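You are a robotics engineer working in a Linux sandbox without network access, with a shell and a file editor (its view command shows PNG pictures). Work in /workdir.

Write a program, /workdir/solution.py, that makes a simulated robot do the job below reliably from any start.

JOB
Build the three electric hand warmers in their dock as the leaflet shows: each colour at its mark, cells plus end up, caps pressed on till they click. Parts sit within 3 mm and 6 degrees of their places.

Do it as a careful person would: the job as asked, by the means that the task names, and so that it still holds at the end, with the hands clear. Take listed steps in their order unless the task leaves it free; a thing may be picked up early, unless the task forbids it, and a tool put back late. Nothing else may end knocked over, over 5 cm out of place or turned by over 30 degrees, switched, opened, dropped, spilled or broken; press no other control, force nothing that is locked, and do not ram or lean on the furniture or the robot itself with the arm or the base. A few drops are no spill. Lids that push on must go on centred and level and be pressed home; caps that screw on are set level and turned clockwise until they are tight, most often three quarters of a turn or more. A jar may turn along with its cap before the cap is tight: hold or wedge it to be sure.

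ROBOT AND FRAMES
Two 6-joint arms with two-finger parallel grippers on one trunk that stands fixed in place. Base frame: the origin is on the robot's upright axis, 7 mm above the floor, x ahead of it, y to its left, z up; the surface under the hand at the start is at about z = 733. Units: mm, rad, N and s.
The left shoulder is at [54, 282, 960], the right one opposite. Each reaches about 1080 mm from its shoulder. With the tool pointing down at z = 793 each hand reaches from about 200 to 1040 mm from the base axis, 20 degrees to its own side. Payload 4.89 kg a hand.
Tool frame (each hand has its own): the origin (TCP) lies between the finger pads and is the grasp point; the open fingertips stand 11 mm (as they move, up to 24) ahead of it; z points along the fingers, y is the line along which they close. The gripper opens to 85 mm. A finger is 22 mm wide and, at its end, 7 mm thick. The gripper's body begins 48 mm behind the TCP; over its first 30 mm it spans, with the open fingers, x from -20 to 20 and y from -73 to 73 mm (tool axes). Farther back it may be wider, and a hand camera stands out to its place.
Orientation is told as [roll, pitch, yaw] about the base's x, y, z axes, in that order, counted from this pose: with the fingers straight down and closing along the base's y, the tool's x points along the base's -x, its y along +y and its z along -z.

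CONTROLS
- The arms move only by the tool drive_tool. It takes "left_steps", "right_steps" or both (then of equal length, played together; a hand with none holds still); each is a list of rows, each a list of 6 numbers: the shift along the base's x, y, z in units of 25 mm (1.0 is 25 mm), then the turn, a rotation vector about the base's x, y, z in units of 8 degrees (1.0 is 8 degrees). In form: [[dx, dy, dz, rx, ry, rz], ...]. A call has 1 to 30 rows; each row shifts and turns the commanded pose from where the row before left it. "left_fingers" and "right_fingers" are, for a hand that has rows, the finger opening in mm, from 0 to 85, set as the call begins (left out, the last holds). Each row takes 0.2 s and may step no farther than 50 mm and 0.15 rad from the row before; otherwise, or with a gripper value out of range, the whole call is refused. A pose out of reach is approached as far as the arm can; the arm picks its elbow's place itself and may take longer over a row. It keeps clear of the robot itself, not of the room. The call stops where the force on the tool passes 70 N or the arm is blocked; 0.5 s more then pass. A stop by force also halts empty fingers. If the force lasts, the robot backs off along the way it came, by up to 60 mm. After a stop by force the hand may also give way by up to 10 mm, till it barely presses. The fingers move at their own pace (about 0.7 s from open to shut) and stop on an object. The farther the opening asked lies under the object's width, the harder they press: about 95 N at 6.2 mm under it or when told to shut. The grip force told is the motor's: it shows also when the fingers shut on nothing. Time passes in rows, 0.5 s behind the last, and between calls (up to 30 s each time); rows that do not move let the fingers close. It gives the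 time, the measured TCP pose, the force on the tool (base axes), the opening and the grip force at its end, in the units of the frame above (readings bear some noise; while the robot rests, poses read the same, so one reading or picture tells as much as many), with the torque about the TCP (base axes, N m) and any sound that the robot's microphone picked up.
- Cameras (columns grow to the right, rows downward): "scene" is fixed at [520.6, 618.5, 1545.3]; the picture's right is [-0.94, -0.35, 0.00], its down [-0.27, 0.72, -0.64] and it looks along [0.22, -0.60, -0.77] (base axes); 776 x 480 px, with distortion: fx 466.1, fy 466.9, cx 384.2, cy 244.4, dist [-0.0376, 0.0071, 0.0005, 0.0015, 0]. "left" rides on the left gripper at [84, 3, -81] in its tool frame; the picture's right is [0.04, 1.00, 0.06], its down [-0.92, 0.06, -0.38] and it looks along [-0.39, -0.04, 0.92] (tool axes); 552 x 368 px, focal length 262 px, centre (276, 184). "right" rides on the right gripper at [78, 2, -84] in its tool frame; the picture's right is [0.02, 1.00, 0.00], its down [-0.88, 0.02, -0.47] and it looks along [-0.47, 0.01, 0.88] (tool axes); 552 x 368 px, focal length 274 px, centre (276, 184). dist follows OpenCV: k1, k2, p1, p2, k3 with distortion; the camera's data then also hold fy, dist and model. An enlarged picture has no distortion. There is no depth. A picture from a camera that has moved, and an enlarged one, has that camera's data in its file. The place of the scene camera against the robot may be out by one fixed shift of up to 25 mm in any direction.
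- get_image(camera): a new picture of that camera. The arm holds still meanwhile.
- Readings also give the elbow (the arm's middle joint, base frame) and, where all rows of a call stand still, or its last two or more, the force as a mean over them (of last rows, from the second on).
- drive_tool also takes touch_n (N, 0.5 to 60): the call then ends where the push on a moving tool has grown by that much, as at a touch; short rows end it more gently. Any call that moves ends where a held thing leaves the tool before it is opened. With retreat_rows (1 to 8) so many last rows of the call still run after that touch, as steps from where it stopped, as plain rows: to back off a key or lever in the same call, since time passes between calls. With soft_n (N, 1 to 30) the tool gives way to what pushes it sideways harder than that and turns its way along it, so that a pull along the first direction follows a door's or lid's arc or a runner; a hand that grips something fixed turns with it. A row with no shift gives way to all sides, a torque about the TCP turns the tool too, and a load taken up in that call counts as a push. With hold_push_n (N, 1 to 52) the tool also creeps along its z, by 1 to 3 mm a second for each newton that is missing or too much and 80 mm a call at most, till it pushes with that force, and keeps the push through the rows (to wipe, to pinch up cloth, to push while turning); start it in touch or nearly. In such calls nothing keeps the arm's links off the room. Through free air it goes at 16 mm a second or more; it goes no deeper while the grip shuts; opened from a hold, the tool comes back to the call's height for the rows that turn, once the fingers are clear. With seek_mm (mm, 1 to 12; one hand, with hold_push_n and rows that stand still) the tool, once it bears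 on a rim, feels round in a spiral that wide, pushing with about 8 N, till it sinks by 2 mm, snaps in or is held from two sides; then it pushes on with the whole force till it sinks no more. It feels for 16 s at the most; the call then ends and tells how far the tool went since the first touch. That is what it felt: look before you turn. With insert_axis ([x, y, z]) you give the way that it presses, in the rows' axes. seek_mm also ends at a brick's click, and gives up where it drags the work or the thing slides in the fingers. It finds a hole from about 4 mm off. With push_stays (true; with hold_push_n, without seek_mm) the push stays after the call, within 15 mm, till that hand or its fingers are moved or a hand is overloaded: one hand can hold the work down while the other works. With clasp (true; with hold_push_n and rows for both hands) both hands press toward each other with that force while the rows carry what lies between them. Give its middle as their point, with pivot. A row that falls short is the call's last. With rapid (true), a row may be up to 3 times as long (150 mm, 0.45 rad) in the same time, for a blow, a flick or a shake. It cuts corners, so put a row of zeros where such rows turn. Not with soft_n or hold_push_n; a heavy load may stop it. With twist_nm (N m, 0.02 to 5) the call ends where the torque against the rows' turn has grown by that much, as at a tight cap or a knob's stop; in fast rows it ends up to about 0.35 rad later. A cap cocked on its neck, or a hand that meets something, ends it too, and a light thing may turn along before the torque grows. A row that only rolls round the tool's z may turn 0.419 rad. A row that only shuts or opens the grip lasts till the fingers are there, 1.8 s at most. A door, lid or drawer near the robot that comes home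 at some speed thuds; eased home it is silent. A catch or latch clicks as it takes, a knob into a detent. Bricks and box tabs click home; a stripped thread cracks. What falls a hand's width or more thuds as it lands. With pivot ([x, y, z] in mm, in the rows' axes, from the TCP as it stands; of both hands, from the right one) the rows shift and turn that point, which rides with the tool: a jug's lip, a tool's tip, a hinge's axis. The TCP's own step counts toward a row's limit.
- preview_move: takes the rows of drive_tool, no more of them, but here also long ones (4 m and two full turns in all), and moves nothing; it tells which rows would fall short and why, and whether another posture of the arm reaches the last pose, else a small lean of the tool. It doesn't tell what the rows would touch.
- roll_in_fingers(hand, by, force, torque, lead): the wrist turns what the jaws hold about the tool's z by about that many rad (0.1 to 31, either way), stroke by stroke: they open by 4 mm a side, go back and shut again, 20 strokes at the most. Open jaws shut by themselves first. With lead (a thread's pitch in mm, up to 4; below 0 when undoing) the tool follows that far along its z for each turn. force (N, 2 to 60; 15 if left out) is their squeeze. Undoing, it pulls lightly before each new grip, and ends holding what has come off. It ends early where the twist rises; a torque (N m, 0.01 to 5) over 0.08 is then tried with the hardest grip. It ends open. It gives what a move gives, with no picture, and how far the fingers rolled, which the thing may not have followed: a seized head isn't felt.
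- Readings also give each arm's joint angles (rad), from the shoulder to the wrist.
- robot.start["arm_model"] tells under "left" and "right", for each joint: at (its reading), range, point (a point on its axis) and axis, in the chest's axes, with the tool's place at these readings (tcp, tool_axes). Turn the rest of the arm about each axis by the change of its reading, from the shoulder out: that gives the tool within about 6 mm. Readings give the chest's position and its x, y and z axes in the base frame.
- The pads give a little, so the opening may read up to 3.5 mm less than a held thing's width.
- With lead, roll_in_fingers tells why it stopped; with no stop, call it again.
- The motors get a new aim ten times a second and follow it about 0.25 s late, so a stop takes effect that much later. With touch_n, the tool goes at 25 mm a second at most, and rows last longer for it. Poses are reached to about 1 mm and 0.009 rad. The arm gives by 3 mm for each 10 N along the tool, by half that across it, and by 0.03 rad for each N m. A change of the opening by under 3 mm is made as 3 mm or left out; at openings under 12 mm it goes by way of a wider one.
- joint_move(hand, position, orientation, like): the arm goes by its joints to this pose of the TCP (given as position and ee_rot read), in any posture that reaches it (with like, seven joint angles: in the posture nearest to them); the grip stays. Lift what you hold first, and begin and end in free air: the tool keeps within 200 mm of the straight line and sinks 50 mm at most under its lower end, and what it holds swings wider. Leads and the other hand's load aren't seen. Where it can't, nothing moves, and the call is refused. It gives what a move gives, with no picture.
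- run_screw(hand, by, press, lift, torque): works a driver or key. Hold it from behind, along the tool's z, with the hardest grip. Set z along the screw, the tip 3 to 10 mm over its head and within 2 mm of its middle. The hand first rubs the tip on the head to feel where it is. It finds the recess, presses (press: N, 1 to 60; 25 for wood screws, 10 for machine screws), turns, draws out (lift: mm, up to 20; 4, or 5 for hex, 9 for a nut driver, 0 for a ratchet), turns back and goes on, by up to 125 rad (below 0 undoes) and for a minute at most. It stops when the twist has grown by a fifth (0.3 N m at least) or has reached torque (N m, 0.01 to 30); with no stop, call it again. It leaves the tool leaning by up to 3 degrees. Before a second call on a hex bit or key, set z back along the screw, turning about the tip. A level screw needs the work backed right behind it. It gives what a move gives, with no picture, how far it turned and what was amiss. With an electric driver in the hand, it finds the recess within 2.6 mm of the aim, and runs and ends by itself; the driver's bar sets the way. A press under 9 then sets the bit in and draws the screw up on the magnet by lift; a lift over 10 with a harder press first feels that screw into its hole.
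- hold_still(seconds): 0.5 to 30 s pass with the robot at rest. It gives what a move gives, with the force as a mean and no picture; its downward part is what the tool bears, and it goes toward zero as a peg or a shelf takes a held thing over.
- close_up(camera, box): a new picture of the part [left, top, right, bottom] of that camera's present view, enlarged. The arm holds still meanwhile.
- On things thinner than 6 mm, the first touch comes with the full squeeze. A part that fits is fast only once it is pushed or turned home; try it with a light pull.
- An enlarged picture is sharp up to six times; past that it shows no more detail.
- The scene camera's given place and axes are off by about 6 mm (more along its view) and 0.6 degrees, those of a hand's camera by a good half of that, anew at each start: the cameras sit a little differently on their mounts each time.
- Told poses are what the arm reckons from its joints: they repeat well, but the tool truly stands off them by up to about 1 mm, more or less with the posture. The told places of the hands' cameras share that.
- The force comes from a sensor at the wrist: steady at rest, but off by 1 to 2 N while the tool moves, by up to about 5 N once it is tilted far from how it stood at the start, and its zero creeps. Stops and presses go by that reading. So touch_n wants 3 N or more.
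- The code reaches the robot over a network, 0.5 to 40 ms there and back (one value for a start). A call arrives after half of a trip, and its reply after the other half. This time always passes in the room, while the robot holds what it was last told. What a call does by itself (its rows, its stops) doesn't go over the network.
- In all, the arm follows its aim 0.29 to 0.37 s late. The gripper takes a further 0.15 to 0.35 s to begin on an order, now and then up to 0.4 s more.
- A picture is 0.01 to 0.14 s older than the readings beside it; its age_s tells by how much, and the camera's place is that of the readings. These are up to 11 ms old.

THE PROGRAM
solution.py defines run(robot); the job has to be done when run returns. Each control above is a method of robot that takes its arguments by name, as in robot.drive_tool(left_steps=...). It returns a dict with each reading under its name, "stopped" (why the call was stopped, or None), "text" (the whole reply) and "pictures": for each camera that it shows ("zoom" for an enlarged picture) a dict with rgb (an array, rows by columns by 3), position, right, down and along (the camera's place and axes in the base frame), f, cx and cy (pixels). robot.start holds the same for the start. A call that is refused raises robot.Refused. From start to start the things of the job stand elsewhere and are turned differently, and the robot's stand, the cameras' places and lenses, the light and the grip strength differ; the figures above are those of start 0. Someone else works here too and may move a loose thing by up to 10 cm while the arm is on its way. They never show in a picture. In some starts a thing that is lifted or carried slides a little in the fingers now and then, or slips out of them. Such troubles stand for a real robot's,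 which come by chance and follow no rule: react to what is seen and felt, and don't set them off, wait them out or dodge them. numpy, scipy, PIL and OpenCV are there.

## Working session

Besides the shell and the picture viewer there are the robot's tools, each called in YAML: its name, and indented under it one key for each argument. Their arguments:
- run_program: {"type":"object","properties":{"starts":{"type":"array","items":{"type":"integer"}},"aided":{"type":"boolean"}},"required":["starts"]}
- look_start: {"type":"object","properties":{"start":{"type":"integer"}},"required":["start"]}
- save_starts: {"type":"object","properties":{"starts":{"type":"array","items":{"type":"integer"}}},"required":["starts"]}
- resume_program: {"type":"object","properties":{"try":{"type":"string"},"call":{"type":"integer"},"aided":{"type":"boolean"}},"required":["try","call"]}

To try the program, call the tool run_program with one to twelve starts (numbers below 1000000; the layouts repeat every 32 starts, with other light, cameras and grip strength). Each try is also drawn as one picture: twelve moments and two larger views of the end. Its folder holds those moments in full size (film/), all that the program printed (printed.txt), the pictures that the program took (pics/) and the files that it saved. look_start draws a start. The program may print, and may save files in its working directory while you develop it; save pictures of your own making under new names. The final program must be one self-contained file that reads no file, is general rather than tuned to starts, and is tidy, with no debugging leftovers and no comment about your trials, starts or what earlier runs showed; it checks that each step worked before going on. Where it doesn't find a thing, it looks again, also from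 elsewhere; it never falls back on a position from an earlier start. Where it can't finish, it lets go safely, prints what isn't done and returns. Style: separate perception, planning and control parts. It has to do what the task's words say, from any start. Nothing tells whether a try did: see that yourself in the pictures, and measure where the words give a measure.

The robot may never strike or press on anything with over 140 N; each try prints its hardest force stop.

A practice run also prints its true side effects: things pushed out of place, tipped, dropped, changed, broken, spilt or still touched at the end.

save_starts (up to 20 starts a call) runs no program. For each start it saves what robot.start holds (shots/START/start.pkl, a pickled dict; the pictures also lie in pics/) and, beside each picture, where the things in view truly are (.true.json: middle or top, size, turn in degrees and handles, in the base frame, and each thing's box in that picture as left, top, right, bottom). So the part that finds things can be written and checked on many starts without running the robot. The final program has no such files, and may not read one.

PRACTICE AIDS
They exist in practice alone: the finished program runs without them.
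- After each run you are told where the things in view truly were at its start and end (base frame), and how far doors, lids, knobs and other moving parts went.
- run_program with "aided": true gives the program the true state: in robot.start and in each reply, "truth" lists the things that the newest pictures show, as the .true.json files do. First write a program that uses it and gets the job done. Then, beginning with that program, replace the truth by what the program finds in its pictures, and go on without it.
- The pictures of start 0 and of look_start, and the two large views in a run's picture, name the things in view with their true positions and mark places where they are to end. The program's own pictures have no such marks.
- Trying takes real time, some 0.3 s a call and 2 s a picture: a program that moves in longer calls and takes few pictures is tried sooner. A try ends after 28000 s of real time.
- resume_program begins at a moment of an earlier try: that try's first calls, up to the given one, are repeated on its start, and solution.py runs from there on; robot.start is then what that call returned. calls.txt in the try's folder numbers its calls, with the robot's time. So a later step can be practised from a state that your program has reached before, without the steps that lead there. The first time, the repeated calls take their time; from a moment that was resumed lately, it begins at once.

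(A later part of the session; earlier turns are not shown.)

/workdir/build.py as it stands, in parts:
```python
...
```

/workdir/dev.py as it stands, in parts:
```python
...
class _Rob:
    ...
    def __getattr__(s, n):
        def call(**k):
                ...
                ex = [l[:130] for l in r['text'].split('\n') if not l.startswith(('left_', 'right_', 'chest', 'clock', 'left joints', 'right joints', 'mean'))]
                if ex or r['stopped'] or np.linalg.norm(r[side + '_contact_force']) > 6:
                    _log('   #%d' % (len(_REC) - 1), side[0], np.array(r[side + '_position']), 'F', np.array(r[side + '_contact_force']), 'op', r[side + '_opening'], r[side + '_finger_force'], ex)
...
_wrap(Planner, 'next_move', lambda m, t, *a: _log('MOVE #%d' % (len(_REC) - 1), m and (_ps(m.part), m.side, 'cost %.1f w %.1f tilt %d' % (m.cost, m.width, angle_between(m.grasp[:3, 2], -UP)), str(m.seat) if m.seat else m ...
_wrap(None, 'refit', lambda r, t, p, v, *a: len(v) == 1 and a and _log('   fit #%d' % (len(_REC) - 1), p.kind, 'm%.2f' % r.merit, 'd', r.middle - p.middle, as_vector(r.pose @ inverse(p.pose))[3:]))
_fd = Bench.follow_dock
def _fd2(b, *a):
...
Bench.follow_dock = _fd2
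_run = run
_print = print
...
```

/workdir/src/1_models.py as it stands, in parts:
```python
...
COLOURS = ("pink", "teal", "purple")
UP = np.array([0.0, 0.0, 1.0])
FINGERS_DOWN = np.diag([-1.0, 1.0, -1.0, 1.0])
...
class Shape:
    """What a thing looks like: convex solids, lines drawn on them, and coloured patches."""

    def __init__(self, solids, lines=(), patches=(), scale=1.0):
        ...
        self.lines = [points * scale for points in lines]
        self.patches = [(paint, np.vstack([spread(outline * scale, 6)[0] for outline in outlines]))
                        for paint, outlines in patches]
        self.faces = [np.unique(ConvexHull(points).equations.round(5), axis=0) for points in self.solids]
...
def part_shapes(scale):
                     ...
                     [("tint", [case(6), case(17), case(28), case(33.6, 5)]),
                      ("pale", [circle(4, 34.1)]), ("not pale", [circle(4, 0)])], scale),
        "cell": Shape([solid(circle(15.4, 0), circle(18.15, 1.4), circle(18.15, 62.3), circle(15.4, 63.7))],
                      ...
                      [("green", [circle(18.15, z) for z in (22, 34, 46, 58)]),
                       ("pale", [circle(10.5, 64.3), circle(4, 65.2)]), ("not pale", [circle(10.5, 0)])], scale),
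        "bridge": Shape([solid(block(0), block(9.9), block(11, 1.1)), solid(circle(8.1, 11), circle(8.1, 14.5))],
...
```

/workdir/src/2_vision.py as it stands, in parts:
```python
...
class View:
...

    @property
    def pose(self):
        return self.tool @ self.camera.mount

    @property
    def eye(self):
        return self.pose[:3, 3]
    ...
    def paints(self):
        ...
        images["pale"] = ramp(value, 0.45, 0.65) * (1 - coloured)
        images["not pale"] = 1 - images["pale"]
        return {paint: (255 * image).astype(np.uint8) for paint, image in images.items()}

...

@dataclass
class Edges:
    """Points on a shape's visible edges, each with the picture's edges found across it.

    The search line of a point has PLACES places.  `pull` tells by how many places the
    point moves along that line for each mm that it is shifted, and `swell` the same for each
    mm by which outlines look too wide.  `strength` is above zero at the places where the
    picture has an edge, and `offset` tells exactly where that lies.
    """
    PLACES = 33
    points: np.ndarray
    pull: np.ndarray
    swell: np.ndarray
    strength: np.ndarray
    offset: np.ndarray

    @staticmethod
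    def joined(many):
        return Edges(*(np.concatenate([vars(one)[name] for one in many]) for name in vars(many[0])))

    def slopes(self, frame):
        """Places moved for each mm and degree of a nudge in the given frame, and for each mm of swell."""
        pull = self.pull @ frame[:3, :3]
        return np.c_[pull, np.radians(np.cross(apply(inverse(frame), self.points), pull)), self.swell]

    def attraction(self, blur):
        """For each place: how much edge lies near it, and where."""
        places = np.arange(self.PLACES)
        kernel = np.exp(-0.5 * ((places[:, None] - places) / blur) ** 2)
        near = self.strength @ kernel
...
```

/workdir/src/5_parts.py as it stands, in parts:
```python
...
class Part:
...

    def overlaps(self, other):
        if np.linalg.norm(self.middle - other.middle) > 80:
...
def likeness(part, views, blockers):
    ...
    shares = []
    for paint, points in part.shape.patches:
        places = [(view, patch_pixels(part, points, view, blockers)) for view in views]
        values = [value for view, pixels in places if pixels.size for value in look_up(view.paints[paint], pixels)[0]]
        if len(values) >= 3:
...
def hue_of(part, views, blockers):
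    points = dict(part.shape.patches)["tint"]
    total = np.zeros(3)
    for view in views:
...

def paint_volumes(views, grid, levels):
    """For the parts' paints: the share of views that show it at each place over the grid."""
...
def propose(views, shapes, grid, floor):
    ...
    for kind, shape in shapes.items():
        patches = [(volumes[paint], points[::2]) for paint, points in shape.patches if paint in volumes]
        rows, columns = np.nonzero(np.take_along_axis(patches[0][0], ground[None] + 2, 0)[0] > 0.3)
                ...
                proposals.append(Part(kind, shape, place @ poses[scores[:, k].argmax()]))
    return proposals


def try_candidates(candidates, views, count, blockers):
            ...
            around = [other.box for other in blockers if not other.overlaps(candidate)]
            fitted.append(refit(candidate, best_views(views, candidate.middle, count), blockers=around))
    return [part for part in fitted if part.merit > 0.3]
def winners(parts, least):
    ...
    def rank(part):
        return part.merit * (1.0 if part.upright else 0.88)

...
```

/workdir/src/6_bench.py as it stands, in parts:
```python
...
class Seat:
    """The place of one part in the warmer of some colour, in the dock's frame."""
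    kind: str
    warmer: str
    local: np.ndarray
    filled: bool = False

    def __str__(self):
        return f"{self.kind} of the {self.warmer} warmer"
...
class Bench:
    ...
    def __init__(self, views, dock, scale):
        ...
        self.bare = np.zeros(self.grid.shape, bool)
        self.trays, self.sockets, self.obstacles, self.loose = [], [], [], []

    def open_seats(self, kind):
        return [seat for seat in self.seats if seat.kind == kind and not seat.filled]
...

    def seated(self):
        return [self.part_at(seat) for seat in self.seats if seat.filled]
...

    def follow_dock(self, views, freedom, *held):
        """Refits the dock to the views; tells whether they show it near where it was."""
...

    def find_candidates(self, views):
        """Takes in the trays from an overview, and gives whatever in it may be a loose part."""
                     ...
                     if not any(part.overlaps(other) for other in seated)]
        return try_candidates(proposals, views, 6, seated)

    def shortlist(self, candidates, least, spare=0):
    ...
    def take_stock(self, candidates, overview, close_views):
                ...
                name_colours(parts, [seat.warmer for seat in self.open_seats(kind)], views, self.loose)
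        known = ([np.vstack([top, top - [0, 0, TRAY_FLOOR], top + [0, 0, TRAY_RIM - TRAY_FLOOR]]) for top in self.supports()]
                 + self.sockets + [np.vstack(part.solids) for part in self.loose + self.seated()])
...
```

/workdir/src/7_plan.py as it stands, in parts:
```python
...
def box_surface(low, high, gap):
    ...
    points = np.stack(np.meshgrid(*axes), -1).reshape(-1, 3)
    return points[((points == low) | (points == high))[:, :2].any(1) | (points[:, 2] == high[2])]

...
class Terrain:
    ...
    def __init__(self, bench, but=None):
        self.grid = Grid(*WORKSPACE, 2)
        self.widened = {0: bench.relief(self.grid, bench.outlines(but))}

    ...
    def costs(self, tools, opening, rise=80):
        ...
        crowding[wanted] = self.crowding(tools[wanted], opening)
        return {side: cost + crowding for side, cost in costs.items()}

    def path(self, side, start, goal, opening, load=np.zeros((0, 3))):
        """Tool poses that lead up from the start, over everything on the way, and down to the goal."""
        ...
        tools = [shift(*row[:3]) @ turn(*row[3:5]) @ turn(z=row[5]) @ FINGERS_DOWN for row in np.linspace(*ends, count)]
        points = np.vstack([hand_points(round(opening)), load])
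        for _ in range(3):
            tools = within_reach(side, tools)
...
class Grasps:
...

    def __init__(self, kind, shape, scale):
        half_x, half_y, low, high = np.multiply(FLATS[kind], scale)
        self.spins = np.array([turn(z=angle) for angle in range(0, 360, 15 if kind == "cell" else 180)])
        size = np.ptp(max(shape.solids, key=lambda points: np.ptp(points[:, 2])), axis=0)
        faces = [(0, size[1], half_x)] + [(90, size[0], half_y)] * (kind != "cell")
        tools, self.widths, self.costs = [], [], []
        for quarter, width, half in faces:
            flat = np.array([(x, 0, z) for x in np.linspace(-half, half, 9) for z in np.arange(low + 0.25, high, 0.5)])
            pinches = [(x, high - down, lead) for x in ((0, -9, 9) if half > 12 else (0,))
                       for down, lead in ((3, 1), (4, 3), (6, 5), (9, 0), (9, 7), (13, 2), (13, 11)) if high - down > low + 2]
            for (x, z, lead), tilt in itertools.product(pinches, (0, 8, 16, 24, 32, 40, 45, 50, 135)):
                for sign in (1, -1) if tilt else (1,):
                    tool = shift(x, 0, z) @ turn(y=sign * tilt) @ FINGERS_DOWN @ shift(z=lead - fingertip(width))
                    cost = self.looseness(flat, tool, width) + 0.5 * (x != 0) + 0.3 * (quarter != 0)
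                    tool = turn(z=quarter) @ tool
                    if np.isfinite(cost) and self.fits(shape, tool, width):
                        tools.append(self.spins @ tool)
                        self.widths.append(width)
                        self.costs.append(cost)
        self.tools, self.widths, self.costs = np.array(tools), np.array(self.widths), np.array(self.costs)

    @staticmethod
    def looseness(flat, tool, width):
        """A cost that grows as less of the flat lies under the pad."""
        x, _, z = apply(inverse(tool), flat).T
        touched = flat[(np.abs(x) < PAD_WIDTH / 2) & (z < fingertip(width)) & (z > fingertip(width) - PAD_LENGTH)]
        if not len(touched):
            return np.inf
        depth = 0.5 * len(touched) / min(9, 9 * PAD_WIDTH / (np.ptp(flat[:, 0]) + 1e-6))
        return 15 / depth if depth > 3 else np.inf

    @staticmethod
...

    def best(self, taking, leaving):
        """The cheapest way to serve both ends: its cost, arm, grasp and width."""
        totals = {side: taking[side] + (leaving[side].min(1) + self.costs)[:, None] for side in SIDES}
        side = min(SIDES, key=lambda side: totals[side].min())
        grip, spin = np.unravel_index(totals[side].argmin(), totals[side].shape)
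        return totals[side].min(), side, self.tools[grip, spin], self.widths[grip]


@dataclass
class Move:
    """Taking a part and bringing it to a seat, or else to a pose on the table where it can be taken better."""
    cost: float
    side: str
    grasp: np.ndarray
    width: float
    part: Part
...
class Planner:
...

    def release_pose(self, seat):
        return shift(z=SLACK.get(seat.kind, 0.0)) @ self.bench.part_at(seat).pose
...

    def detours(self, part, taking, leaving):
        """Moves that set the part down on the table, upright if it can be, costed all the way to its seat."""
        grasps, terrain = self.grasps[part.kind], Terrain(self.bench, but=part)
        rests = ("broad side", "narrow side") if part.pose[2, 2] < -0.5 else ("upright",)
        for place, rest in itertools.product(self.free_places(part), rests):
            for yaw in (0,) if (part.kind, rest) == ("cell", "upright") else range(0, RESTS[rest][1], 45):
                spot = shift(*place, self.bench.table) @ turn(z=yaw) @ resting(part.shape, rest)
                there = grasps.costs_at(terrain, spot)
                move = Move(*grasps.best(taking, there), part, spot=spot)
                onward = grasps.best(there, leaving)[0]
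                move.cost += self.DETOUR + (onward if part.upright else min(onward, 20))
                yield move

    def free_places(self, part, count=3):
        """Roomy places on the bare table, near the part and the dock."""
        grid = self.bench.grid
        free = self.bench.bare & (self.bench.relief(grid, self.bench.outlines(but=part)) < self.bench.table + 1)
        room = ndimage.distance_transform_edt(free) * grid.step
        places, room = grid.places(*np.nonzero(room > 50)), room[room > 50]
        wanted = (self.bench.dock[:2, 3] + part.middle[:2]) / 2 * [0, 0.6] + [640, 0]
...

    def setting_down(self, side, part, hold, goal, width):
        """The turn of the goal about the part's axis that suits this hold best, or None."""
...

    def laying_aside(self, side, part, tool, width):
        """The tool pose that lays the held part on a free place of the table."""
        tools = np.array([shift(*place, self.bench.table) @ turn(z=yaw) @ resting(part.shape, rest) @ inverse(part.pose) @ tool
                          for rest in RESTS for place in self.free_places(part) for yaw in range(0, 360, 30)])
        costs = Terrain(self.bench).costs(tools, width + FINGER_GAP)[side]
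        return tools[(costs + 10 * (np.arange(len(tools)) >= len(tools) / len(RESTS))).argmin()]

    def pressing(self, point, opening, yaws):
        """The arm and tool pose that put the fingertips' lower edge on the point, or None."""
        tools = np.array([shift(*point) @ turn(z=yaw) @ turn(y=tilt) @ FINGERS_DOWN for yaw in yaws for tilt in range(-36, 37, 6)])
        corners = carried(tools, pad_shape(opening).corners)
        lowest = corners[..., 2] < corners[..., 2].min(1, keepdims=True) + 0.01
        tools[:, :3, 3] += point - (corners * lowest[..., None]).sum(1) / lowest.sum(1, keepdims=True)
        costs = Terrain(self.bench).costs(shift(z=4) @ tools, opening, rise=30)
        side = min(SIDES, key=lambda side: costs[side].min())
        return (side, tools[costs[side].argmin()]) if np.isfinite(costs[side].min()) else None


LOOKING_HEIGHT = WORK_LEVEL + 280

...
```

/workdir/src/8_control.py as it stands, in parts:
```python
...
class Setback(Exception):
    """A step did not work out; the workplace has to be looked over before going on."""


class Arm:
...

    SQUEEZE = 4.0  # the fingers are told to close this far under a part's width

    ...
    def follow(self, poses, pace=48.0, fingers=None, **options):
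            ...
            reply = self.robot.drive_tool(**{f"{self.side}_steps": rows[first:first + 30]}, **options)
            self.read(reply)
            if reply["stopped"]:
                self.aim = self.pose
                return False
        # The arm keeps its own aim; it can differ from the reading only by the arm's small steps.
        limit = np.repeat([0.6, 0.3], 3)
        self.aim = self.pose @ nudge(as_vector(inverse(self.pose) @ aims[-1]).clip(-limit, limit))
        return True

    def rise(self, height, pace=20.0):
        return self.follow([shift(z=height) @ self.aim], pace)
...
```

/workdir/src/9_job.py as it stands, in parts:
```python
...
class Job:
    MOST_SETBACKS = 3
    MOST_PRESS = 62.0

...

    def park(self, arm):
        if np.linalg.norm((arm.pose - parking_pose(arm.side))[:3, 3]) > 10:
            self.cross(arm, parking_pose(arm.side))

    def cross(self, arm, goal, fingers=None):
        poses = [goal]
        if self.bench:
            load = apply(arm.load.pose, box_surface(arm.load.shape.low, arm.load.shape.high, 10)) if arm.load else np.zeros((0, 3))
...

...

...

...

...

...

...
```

```bash
cd /workdir && python3 - <<'E'
from ed import *
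# ---------- models
f='1_models.py'
sub(f,'''    """What a thing looks like: convex solids, lines drawn on them, and coloured patches."""
''','''    """What a thing looks like: convex solids, lines drawn on them, and patches of paint.

    A patch is given by its paint, the end that it lies on (TOP, BOTTOM or AROUND) and some outlines.
    """
''')
sub(f,'''        self.patches = [(paint, np.vstack([spread(outline * scale, 6)[0] for outline in outlines]))
                        for paint, outlines in patches]''','''        self.patches = [(paint, end, np.vstack([spread(outline * scale, 6)[0] for outline in outlines]))
                        for paint, end, outlines in patches]''')
sub(f,'UP = np.array','TOP, AROUND, BOTTOM = 1, 0, -1\nUP = np.array')
for p in ('dark','tint','green'): sub(f,'("%s", ['%p,'("%s", AROUND, ['%p,0)
sub(f,'("pale", [circle(10.5, 64.3), circle(4, 65.2)]), ("not pale", [circle(10.5, 0)])','("not green", TOP, [circle(8, 65.2)]), ("green", BOTTOM, [circle(8, 0)])')
sub(f,'("pale", [','("pale", TOP, [',0); sub(f,'("not pale", [','("not pale", BOTTOM, [',0)
sub('2_vision.py','''        images["not pale"] = 1 - images["pale"]
''','''        images["not pale"], images["not green"] = 1 - images["pale"], 1 - images["green"]
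''')
# ---------- parts
f='5_parts.py'
cut(f,'    @property\n    def upright','    @property\n    def middle','''    @property
    def tipped(self):
        """By how many quarter turns the part is off upright."""
        return round(angle_between(self.pose[:3, 2], UP) / 90)

''')
sub(f,'''    def overlaps(self''','''    def turns_end_to(self, end, view):
        return end == AROUND or angle_between(end * self.pose[:3, 2], view.eye - self.middle) < 62

    def end_for_end(self):
        return replace(self, pose=self.pose @ shift(*self.shape.middle) @ turn(x=180) @ shift(*-self.shape.middle))

    def overlaps(self''')
sub(f,'''    for paint, points in part.shape.patches:
        places = [(view, patch_pixels(part, points, view, blockers)) for view in views]
''','''    for paint, end, points in part.shape.patches:
        places = [(view, patch_pixels(part, points, view, blockers)) for view in views if part.turns_end_to(end, view)]
''')
sub(f,'''    points = dict(part.shape.patches)["tint"]
''','''    points = next(points for paint, _, points in part.shape.patches if paint == "tint")
''')
sub(f,'''def paint_volumes''','''def telling_views(part, views, count):
    """The best few views of the part, and the best ones of each of its ends."""
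    chosen = []
    for end in (AROUND, TOP, BOTTOM):
        facing = [view for view in views if part.turns_end_to(end, view)]
        chosen += best_views(facing, part.middle, count if end == AROUND else 2)
    return list(dict.fromkeys(chosen))


def paint_volumes''')
sub(f,'for paint, points in shape.patches if paint in volumes]','for paint, end, points in shape.patches if end == AROUND]')
sub(f,'''    return proposals
''','''    return proposals + [part.end_for_end() for part in proposals if part.tipped == 1 and part.kind != "core"]
''')
sub(f,'best_views(views, candidate.middle, count), blockers=around','telling_views(candidate, views, count), blockers=around')
sub(f,'(1.0 if part.upright else 0.88)','(0.88 if part.tipped else 1.0)')
# ---------- bench
f='6_bench.py'
sub(f,'''    """The place of one part in the warmer of some colour, in the dock's frame."""''','''    """The place of one part in the warmer of some colour, in the dock's frame.

    It is `filled` once a part is in it, and `done` once that part is known to be home.
    """''')
sub(f,'''    filled: bool = False
''','''    filled: bool = False
    done: bool = False
''')
cut(f,'    def follow_dock','    def find_candidates','''    def sight_seat(self, seat, view, held):
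        """The seat's pose by a close view of the dock and of what is built on it; None if they are elsewhere."""
        built = [other for other in self.seats if other.filled and other.warmer == seat.warmer]
        pieces = [(self.dock_shape, np.eye(4))] + [(self.shapes[other.kind], other.local) for other in built]
        shape = Shape([apply(local, points) for piece, local in pieces for points in piece.solids],
                      [apply(local, points) for piece, local in pieces for points in piece.lines])
        blockers = [held.box] + [self.part_at(other).box for other in self.seats if other.filled and other not in built]
        pose, support = fit_pose(shape, self.dock, [view], [1, 1, 0.4, 0, 0, 0.5], blockers,
                                 frame=self.part_at(seat).pose, reaches=(6, 3, 1.5))
        return pose @ seat.local if support > 0.5 else None

''')
sub(f,'''        return try_candidates(proposals, views, 6, seated)
''','''        proposals += [replace(self.part_at(seat), pose=shift(z=z) @ self.part_at(seat).pose)
                      for seat in self.open_seats(self.step()) for z in np.arange(0, ENTRY[seat.kind], 5)]
        return try_candidates(proposals, views, 6, seated)
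''')
sub(f,'''    def open_seats(self, kind):''','''    def step(self):
        """The kind of part whose turn it is; None when all is built."""
        return next((seat.kind for seat in self.seats if not seat.done), None)

    def open_seats(self, kind):''')
sub(f,'''        known = (''','''        for seat in self.open_seats(self.step()):
            for part in self.loose:
                if seat.takes(part) and self.entered(part, seat):
                    seat.filled = True
                    self.loose.remove(part)
                    break
        known = (''')
sub(f,'''    def seated(self):''','''    def entered(self, part, seat):
        """Whether the part is in the seat, or far enough on its way into it to be pressed home."""
        offset = part.middle - self.part_at(seat).middle
        twist = 0 if seat.kind == "cell" else wrapped(2 * (heading(part.pose[:3, 0]) - heading(self.dock[:3, 0]))) / 2
        return (np.linalg.norm(offset[:2]) < 3.5 and -4 < offset[2] < ENTRY[seat.kind] * self.scale - 3
                and angle_between(part.pose[:3, 2], UP) < 8 and abs(twist) < 7)

    def seated(self):''')
sub(f,'''        self.trays, self.sockets, self.obstacles, self.loose = [], [], [], []
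''','''        self.trays, self.sockets, self.obstacles, self.loose = [], [], [], []
        self.awkward = []  # tool poses in which a step has failed
''')
# ---------- plan
f='7_plan.py'
sub(f,'''        self.widened = {0:''','''        self.awkward = bench.awkward
        self.widened = {0:''')
sub(f,'''        return {side: cost + crowding for''','''        for pose in self.awkward:
            crowding += 5 * (np.abs((tools - pose) / [0.35, 0.35, 0.35, 20]).max((1, 2)) < 1)
        return {side: cost + crowding for''')
cut(f,'    def __init__(self, kind, shape, scale):','    @staticmethod\n    def looseness','''    def __init__(self, kind, shape, scale):
        half_x, half_y, low, high = np.multiply(FLATS[kind], scale)
        self.spins = np.array([turn(z=angle) for angle in range(0, 360, 15 if kind == "cell" else 180)])
        size = np.ptp(max(shape.solids, key=lambda points: np.ptp(points[:, 2])), axis=0)
        grips = []
        for quarter, width, half in [(0, size[1], half_x)] + [(90, size[0], half_y)] * (kind != "cell"):
            flat = np.array([(x, 0, z) for x in np.linspace(-half, half, 9) for z in np.arange(low + 0.25, high, 0.5)])
            for x, z, lead, tilt in self.pinches(half, low, high):
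                tool = shift(x, 0, z) @ turn(y=tilt) @ FINGERS_DOWN @ shift(z=lead - fingertip(width))
                cost = self.looseness(flat, tool, width) + 0.5 * (x != 0) + 0.3 * (quarter != 0)
                if np.isfinite(cost) and self.fits(shape, turn(z=quarter) @ tool, width):
                    grips.append((self.spins @ turn(z=quarter) @ tool, width, cost))
        if kind == "cell":
            length = shape.size[2]
            grips.append((self.spins @ shift(*shape.middle) @ turn(x=90) @ shift(z=6 - fingertip(length)), length, 4.0))
            grips.append((grips[-1][0] @ turn(z=180), length, 4.0))
        self.tools, self.widths, self.costs = (np.array(column) for column in zip(*grips))

    @staticmethod
    def pinches(half, low, high):
        """Points (x, z) of a flat, how far the fingertips reach past them, and the fingers' angle from the part's axis."""
        depths = ((1, 0), (3, 1), (4, 3), (6, 5), (9, 0), (9, 7), (13, 2), (13, 11))
        depths = [(down, lead) for down, lead in depths if down < high - low - 2]
        pinches = [(x, high - down, lead, tilt) for x in ((0, -9, 9) if half > 12 else (0,)) for down, lead in depths
                   for tilt in (0, 8, 16, 24, 32, 40, 45, 50)]
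        pinches += [(0, low + down, lead, tilt) for down, lead in depths for tilt in (135, 155, 180)]
        pinches += [(max(half - 4, 0), z, lead, tilt) for z in np.arange(high - 4, low + 3, -9) for lead in (2, 6)
                    for tilt in (45, 68, 90, 112, 135)]
        return dict.fromkeys(pinches + [(-x, z, lead, wrapped(-tilt)) for x, z, lead, tilt in pinches])

''')
cut(f,'    def best(self, taking','@dataclass\nclass Move','''    def best(self, taking, leaving):
        """The cheapest way to serve both ends: its cost, arm, width, and the grasp at each end."""
        totals = {side: taking[side] + (leaving[side].min(1) + self.costs)[:, None] for side in SIDES}
        side = min(SIDES, key=lambda side: totals[side].min())
        grip, spin = np.unravel_index(totals[side].argmin(), totals[side].shape)
        release = self.tools[grip, leaving[side][grip].argmin()]
        return totals[side].min(), side, self.widths[grip], self.tools[grip, spin], release

    def righting(self, tipped):
        """Costs that leave only those grips with which a tipped part can be turned a quarter toward upright."""
        angles = np.degrees(np.arccos(-self.tools[:, :, 2, 2].clip(-1, 1)))
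        return dict.fromkeys(SIDES, np.where(np.abs(angles - (90 * tipped - 45)) < 6, 15.0 * tipped, np.inf))


''')
cut(f,'@dataclass\nclass Move','    def release_pose','''@dataclass
class Move:
    """Taking a part and bringing it to a seat, or else to a spot on the table where it can be taken better.

    `grasp` and `release` are the tool's poses in the frames of the part and of its goal.
    """
    cost: float
    side: str
    width: float
    grasp: np.ndarray
    release: np.ndarray
    part: Part
    seat: Seat = None
    spot: np.ndarray = None

    @property
    def spin(self):
        """The turn about its own axis with which the part arrives at its goal."""
        return self.release @ inverse(self.grasp)


class Planner:
    DETOUR = 3.0  # the cost of setting a part down on the way

    def __init__(self, bench, cameras):
        self.bench, self.cameras = bench, cameras
        self.grasps = {kind: Grasps(kind, shape, bench.scale) for kind, shape in bench.shapes.items()}

''')
cut(f,'    def detours','    def free_places','''    def detours(self, part, taking, leaving):
        """Moves that set the part down on the table, no more tipped than it is, costed all the way to its seat."""
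        grasps, terrain = self.grasps[part.kind], Terrain(self.bench, but=part)
        for there in self.spots(part):
            if there.tipped <= part.tipped:
                costs = grasps.costs_at(terrain, there.pose)
                move = Move(*grasps.best(taking, costs), part, spot=there.pose)
                move.cost += self.DETOUR + grasps.best(costs, grasps.righting(there.tipped) if there.tipped else leaving)[0]
                yield move

    def spots(self, part):
        """The part in all the poses in which it could rest on free places of the table."""
        for place, (rest, (_, span)) in itertools.product(self.free_places(part), RESTS.items()):
            if part.kind == "cell":
                span = {"broad side": span, "narrow side": 0}.get(rest, 1)
            for yaw in range(0, span, 45):
                yield replace(part, pose=shift(*place, self.bench.table) @ turn(z=yaw) @ resting(part.shape, rest))

''')
cut(f,'    def setting_down','    def pressing','''    def laying_aside(self, side, part, tool, width):
        """The tool pose that lays the held part on a free place of the table, upright if it can be."""
        spots = list(self.spots(part))
        tools = np.array([there.pose @ inverse(part.pose) @ tool for there in spots])
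        costs = Terrain(self.bench).costs(tools, width + FINGER_GAP)[side]
        return tools[(costs + [10 * there.tipped for there in spots]).argmin()]

    def viewing(self, point, direction):
        """The arm and tool pose from which a camera sees the point from about that direction."""
        turns = [turn(z=yaw) @ turn(y=tilt) @ FINGERS_DOWN for yaw in range(0, 360, 15) for tilt in range(-40, 31, 10)]
        terrain, options = Terrain(self.bench), []
        for (side, camera), distance in itertools.product(self.cameras.items(), (230, 310)):
            tools = shift(*point) @ np.array(turns) @ shift(*-apply(camera.mount, [0, -0.15 * distance, distance]))
            askew = 1 - unit((tools @ camera.mount)[:, :3, 3] - point) @ unit(direction)
            costs = terrain.costs(shift(z=-20) @ tools, FULL_OPENING, rise=20)[side] + 40 * askew
            options.append((costs.min(), side, tools[costs.argmin()]))
        return min(options, key=lambda option: option[0])[1:]

''')
# ---------- control
f='8_control.py'
sub(f,'SQUEEZE = 4.0','SQUEEZE = 5.0')
sub(f,'''            self.read(reply)
            if reply["stopped"]:
                self.aim = self.pose
                return False
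''','''            self.read(reply)
            if self.load and not self.holding:
                lost, self.load, self.aim = self.load, None, self.pose
                raise Setback(f"the {lost} slipped out of the fingers")
            if reply["stopped"]:
                self.aim = self.pose
                return False
''')
sub(f,'''    def rise(self''','''    def go(self, poses, pace=48.0, fingers=None):
        """Drives through poses in free air."""
        if not self.follow(poses, pace, fingers):
            raise Setback(f"the {self.side} arm was stopped on its way")

    def distance_to(self, pose):
        return np.linalg.norm((self.pose - pose)[:3, 3])

    def carried(self):
        """The part in the hand, where it now is."""
        return replace(self.load, pose=self.pose @ self.load.pose)

    def rise(self''')
# ---------- job
f='9_job.py'
cut(f,'    def park(self','    # ---- looking','''    def park(self, arm):
        if arm.distance_to(parking_pose(arm.side)) > 10:
            self.cross(arm, parking_pose(arm.side))

    def cross(self, arm, goal, fingers=None):
        poses = [goal]
        if self.bench:
            poses = Terrain(self.bench).path(arm.side, arm.aim, goal, max(arm.opening, fingers or 0), arm.load)
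        arm.go(poses, 30.0 if arm.load else 48.0, fingers)

''')
sub('7_plan.py','opening, load=np.zeros((0, 3))):','opening, load):')
sub('7_plan.py','''        points = np.vstack([hand_points(round(opening)), load])
''','''        points = hand_points(round(opening))
        if load:
            points = np.vstack([points, apply(load.pose, box_surface(load.shape.low, load.shape.high, 10))])
''')
sub('7_plan.py','''    return points[((points == low) | (points == high))[:, :2].any(1) | (points[:, 2] == high[2])]''','''    return points[((points == low) | (points == high)).any(1)]''')
sub(f,'''        close_views = self.inspect([part.middle for part in self.bench.shortlist(candidates, 0.36, spare=1)])
''','''        likely = self.bench.shortlist(candidates, 0.36, spare=1)
        close_views = self.inspect([part.middle for part in likely])
        close_views += [self.look_from(end * part.pose[:3, 2] + UP, part.middle)
                        for part in likely if part.tipped == 1 and part.merit > 0.5 for end in (TOP, BOTTOM)]
''')
cut(f,'        if self.bench and self.bench.follow_dock','        found = find_dock','''        if self.bench and self.bench.follow_dock(overview):
            return
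''')
sub('6_bench.py','''    def sight_seat''','''    def follow_dock(self, views):
        """Refits the dock to the views; tells whether they show it near where it was."""
        pose, support = fit_pose(self.dock_shape, self.dock, best_views(views, self.dock[:3, 3], 10),
                                 [3, 3, 0, 0, 0, 1], self.blockers()[1:])
        if support > 0.55:
            self.dock = pose
        return support > 0.55

    def sight_seat''')
sub(f,'Planner(self.bench)','Planner(self.bench, {side: arm.camera for side, arm in self.arms.items()})')
cut(f,'    # ---- taking and placing',None,'''    def look_from(self, direction, point):
        side, tool = self.planner.viewing(point, direction)
        self.travel(self.arms[side], tool, FULL_OPENING)
        return self.arms[side].look_at(point, 50)

    # ---- taking and placing ----

    def take(self, arm, move):
        """Looks at the part from close above, and takes hold of it."""
        part, tool = move.part, move.part.pose @ move.grasp
        tips = apply(tool, pad_shape(move.width).corners)[:, 2].min()
        rise = np.vstack(part.solids)[:, 2].max() - tips
        way = unit(UP - tool[:3, 1] * tool[2, 1])
        self.travel(arm, shift(*way * (rise + 25)) @ tool, move.width + FINGER_GAP)
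        view = arm.look_at(part.middle, 48)
        seen = refit(part, [view], [1.5, 1.5, 0.7, 1, 1, 3], self.bench.blockers(but=part))
        if seen.merit < 0.5 or np.linalg.norm(seen.middle - part.middle) > 5:
            raise Setback(f"the {part} is no longer where it was", tool)
        tool = seen.pose @ move.grasp
        arm.go([shift(*way * (rise + 6)) @ tool], pace=12.0)
        arm.feel_to(tool, 6)
        if arm.distance_to(tool) > 2.5:
            raise Setback(f"the fingers met something on their way to the {part}", tool)
        pinch = [0, 0, fingertip(move.width)]
        x, _, z = apply(inverse(arm.pose) @ tool, pinch) - pinch
        arm.set_fingers(move.width - arm.SQUEEZE)
        if not arm.holding or abs(arm.opening - move.width) > 3.5:
            arm.set_fingers(max(arm.opening, move.width) + FINGER_GAP)
            raise Setback(f"the fingers did not get the {part}", tool)
        self.bench.loose.remove(part)
        arm.load = replace(part, pose=shift(x, 0, z) @ inverse(move.grasp))

    def check_hold(self, arm):
        """Measures how the part sits between the fingers, where it may have slid down or swung."""
        held = arm.carried()
        view = arm.look_at(held.middle, 50)
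        pinch = shift(*apply(arm.pose, [0, 0, fingertip(arm.opening) - 6])) @ turn(z=heading(arm.pose[:3, 1]) - 90)
        slid, swung = (refit(held, [view], freedom, frame=pinch, reaches=(16, 8, 4, 2, 1))
                       for freedom in ([0.3, 0.3, 6, 0.3, 0.4, 0.3], [4, 0.3, 6, 0.3, 10, 0.3]))
        seen = swung if swung.merit > slid.merit + 0.15 else slid
        if seen.merit < 0.4:
            raise Setback(f"the {held} does not sit in the fingers as it should")
        arm.load.pose = inverse(arm.pose) @ seen.pose

    def let_go(self, arm):
        top = np.vstack(arm.carried().solids)[:, 2].max()
        arm.load = None
        arm.set_fingers(arm.opening + FINGER_GAP)
        arm.rise(top + 25 - apply(arm.pose, pad_shape(arm.opening).corners)[:, 2].min())

    def set_down(self, arm, spot):
        """Puts the part on the table, and sees that it stays there."""
        self.travel(arm, shift(z=25) @ spot @ inverse(arm.load.pose))
        self.check_hold(arm)
        tool = spot @ inverse(arm.load.pose)
        arm.go([shift(z=8) @ tool], pace=10.0)
        arm.feel_to(shift(z=-1) @ tool, 4)
        part = replace(arm.load, pose=spot)
        self.let_go(arm)
        views = [arm.look_at(part.middle, 48)]
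        views.append(self.look_from(np.cross(UP, unit(views[0].eye - part.middle)) + UP, part.middle))
        part = refit(part, views)
        if part.merit < 0.6:
            raise Setback(f"the {part} did not stay as it was set down")
        self.bench.loose.append(part)

    def insert(self, arm, seat, spin):
        """Lines the part up with its seat by sight and lowers it in by feel."""
        bench, entry = self.bench, ENTRY[seat.kind] * self.bench.scale
        planned = bench.part_at(seat).pose @ spin @ inverse(arm.load.pose)
        self.travel(arm, shift(z=entry + 20) @ planned)
        for x, y in ((0, 0), (0, 0), (2, 0), (-2, 0), (0, 2), (0, -2)):
            self.check_hold(arm)
            mouth = apply(bench.part_at(seat).pose, [0, 0, entry - 12])
            goal = bench.sight_seat(seat, arm.look_at(mouth, 50), arm.carried())
            if goal is None:
                raise Setback(f"the place for the {seat} does not look as it should", planned)
            home = goal @ shift(x, y) @ spin @ inverse(arm.load.pose)
            if angle_between(home[:3, 2], planned[:3, 2]) > 15:
                break
            room = -Terrain(bench).intrusion(apply(home, hand_points(round(arm.opening + FINGER_GAP))), 0)
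            lowest = max(-1.0, 1.0 - room)
            arm.go([shift(z=entry + 14) @ home], pace=10.0)
            arm.feel_to(shift(z=lowest) @ home, 7)
            if arm.pose[2, 3] - home[2, 3] < entry - min(entry / 2, 10):
                self.let_go(arm)
                seat.filled = True
                return
            arm.rise(home[2, 3] + entry + 20 - arm.pose[2, 3], pace=10.0)
        raise Setback(f"the {arm.load} does not go into its place", planned)

    def see_in_seat(self, seat, arm):
        """The part that has been put into the seat, as it is seen; the arm may be over it already."""
        bench, part = self.bench, self.bench.part_at(seat)
        top = apply(part.pose, [0, 0, part.shape.high[2]])
        views = [arm.look_at(top, 48)] if arm else []
        if not arm or not part.turns_end_to(TOP, views[0]):
            views.append(self.look_from(UP, top))
        around = [bench.blockers()[0]] + [bench.part_at(other).box for other in bench.seats if other.filled
                                          and other is not seat and (other.warmer != seat.warmer or seat.kind == "cell")]
        for z in np.arange(0, ENTRY[seat.kind], 7):
            seen = refit(replace(part, pose=shift(z=z) @ part.pose), views, [0.7, 0.7, 2, 1, 1, 1], around)
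            if seen.merit > 0.6 and bench.entered(seen, seat):
                return seen
        seat.filled = False
        raise Setback(f"the {seat} is not in its place")

    def press(self, seat, proud, force):
        """Presses on the part's top until it snaps or the force is reached; tells how proud it then stands."""
        part = self.bench.part_at(seat)
        opening = {"shell": part.shape.size[1] - 4, "cap": 12.0}.get(seat.kind, 0.0)
        yaws = heading(part.pose[:3, 0]) + np.arange(0, 360, 180 if seat.kind == "shell" else 15)
        plan = self.planner.pressing(apply(part.pose, [0, 0, part.shape.high[2]]), opening, yaws)
        if plan is None:
            raise Setback(f"the {seat} cannot be reached from above")
        arm, tool = self.arms[plan[0]], plan[1]
        self.travel(arm, shift(z=proud + 20) @ tool, opening)
        arm.go([shift(z=proud + 6) @ tool], pace=10.0)
        snaps, unloaded = arm.snaps, arm.force[2]
        arm.feel_to(shift(z=-3) @ tool, 5)
        for _ in range(30):
            push, proud = arm.force[2] - unloaded, arm.pose[2, 3] - tool[2, 3]
            if arm.snaps > snaps or push > force - 3 or proud < -4:
                break
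            arm.rise(-np.clip((force - push) / 3, 1, 3.5), pace=2.0)
        arm.rise(push / 2 + 25, pace=12.0)
        return arm, proud

    def finish(self, seat, arm=None):
        """Sees that the part is home, pressing it where it is not; a cap also has to be heard to click."""
        proud = self.see_in_seat(seat, arm).middle[2] - self.bench.part_at(seat).middle[2]
        if seat.kind == "cap" or proud > 2.5:
            for _ in range(2):
                snaps = self.snaps()
                arm, proud = self.press(seat, proud, self.MOST_PRESS if seat.kind == "cap" else 40)
                self.see_in_seat(seat, arm)
                if proud < 2.5 and (seat.kind != "cap" or self.snaps() > snaps):
                    break
            else:
                raise Setback(f"the {seat} does not go home", arm.pose)
        seat.done = True

    def snaps(self):
        return sum(arm.snaps for arm in self.arms.values())

    def advance(self):
        """Does the next thing toward the step whose turn it is."""
        kind = self.bench.step()
        for seat in self.bench.seats:
            if seat.filled and not seat.done:
                return self.finish(seat)
        move = self.planner.next_move(kind)
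        if move is None:
            raise Setback(f"no {kind} is to be found where it can be taken")
        arm = self.arms[move.side]
        self.take(arm, move)
        if move.seat is None:
            return self.set_down(arm, move.spot @ move.spin)
        self.insert(arm, move.seat, move.spin)
        return self.finish(move.seat, arm)

    # ---- the whole ----

    def withdraw(self):
        """Lifts the hands clear, puts down what is still held and parks the arms."""
        for arm in self.arms.values():
            if arm.pose[2, 3] < WORK_LEVEL + 200:
                arm.rise(70)
            if arm.load:
                tool = self.planner.laying_aside(arm.side, arm.carried(), arm.pose, arm.opening)
                self.travel(arm, shift(z=40) @ tool)
                arm.feel_to(shift(z=-10) @ tool, 4)
                self.let_go(arm)
                arm.rise(50)
            self.park(arm)

    def undone(self):
        return [str(seat) for seat in self.bench.seats if not seat.done] if self.bench else ["everything"]

    def build(self):
        """Works through the steps; after each setback it looks the workplace over anew."""
        setbacks = collections.Counter()
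        while setbacks[len(self.undone())] <= self.MOST_SETBACKS + 1:
            try:
                self.withdraw()
                if not self.undone() or setbacks[len(self.undone())] >= self.MOST_SETBACKS:
                    return
                self.survey()
                while self.undone():
                    self.advance()
            except Setback as setback:
                print(f"Setback: {setback}.")
                setbacks[len(self.undone())] += 1
                if setback.tool is not None:
                    self.bench.awkward.append(setback.tool)


def run(robot):
    job = Job(robot)
    job.build()
    print("Not done: " + ", ".join(job.undone()) + "." if job.undone() else "All three warmers are built.")
''')
sub('8_control.py','''    """A step did not work out; the workplace has to be looked over before going on."""
''','''    """A step did not work out, in the given tool pose if that may have been the reason."""

    def __init__(self, what, tool=None):
        super().__init__(what)
        self.tool = tool
''')
cut('/workdir/dev.py','_fd = Bench','_run = run','''_wrap(Bench, 'sight_seat', lambda r, t, b, seat, *a: _log('   seat #%d' % (len(_REC) - 1), r is not None and (r - b.part_at(seat).pose)[:3, 3], '%.2f' % _SUP[0]))
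_SUP = [0]
_wrap(None, 'fit_pose', lambda r, t, *a: _SUP.__setitem__(0, r[1]))
_wrap(Job, 'press', lambda r, t, *a: _log('   pressed, proud %.1f' % r[1]))
''')
sub('/workdir/dev.py','len(v) == 1 and a and','len(v) <= 2 and a and')
sub('/workdir/dev.py',"np.linalg.norm(r[side + '_contact_force']) > 6","np.linalg.norm(r[side + '_contact_force']) > (6 if r[side + '_opening'] > 14 else 45)")
E
python3 build.py dev.py && cat > tmp/t13.py <<'E'
import sys; sys.path.insert(0,'/workdir')
from dbg import *
r=Run('010_start2'); b=r.bench; r.fill(['core','shell'])
for s in b.seats: s.done=s.filled
ov=r.views(r.surveys[1]); t=time.time()
c=b.find_candidates(ov); print(len(c),time.time()-t); b.take_stock(c,ov,r.views(range(r.surveys[1][-1]+1,320)))
for p in b.loose: print(ps(p))
print([str(s) for s in b.seats if s.filled and not s.done],time.time()-t)
P=Planner(b,{k:a.camera for k,a in r.arms.items()}); print({k:g.tools.shape for k,g in P.grasps.items()},time.time()-t)
b.loose=[p for p in b.loose if p.kind!='cell' or p.tipped]
m=P.next_move('cell'); print(m.cost,m.side,m.width,m.seat,m.spot,angle_between(m.grasp[:3,2],-UP),time.time()-t)
for e in (1,-1):
    s,T=P.viewing(m.part.middle,e*m.part.pose[:3,2]+UP); print(s,T[:3,3],angle_between((T@P.cameras[s].mount)[:3,3]-m.part.middle,e*m.part.pose[:3,2]),time.time()-t)
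E
python3 tmp/t13.py
```

```text
82 12.207024335861206
cellU m0.95 [1061.9 -293.6  767.1] y119 t0
cellB m0.89 [ 932.  -171.1  750.3] y109 t89
cellU m0.72 [ 959.7 -152.3  773.4] y112 t0
bridgeU m0.97 [ 731.5 -319.2  741.7] y112 t1
bridgeU m0.93 [ 830.4 -329.7  747.5] y138 t0
bridgeU m0.86 [ 780.  -216.2  747.6] y107 t0
pink capU m0.82 [765.8 443.6 759.8] y58 t5
teal capU m0.78 [602.  372.4 750. ] y117 t0
purple capU m0.69 [605.  247.1 750.8] y121 t0
['cell of the teal warmer', 'cell of the purple warmer', 'cell of the purple warmer'] 15.585587978363037
{'core': (714, 2, 4, 4), 'shell': (716, 2, 4, 4), 'cap': (634, 2, 4, 4), 'cell': (287, 24, 4, 4), 'bridge': (262, 2, 4, 4)} 15.904784917831421
24.069354275161423 right 18.76573931579247 None [[  -0.      0.     -1.    634.93]
 [  -1.     -0.      0.   -140.  ]
 [   0.      1.      0.    743.29]
 [   0.      0.      0.      1.  ]] 90.0 19.943324089050293
left [883.03 -71.97 946.85] 46.95354428729944 19.98323678970337
right [ 946.21 -207.66  887.02] 53.78561015193817 20.02283263206482
```

```bash
cd /workdir && python3 - <<'E'
from ed import *
f='9_job.py'
cut(f,'    def finish(self','    def snaps(self)','''    def finish(self, seat, arm=None, clicked=False):
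        """Sees that the part is home, pressing it where it is not; a cap is pressed until it clicks."""
        proud = self.see_in_seat(seat, arm).middle[2] - self.bench.part_at(seat).middle[2]
        for _ in range(2):
            if proud > 2.5 or (seat.kind == "cap" and not clicked):
                snaps = self.snaps()
                arm, proud = self.press(seat, proud, self.MOST_PRESS if seat.kind == "cap" else 40)
                clicked = self.snaps() > snaps
                self.see_in_seat(seat, arm)
        if proud > 2.5:
            raise Setback(f"the {seat} does not go home")
        if seat.kind == "cap" and not clicked:
            print(f"The {seat} is pressed fully down, but no click was heard.")
        seat.done = True

''')
sub(f,'''        self.insert(arm, move.seat, move.spin)
        return self.finish(move.seat, arm)''','''        snaps = self.snaps()
        self.insert(arm, move.seat, move.spin)
        return self.finish(move.seat, arm, self.snaps() > snaps)''')
sub(f,'''                while self.undone():
                    self.advance()
''','''                moves = collections.Counter()
                while self.undone():
                    moves[len(self.undone())] += 1
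                    if moves[len(self.undone())] > self.MOST_MOVES:
                        raise Setback(f"no {self.bench.step()} gets any nearer to its place")
                    self.advance()
''')
sub(f,'''    MOST_SETBACKS = 3
''','''    MOST_SETBACKS = 3  # for one part
    MOST_MOVES = 6  # for one part
''')
E
python3 build.py dev.py && python3 -c "import solution"
```

```text
(no output)
```

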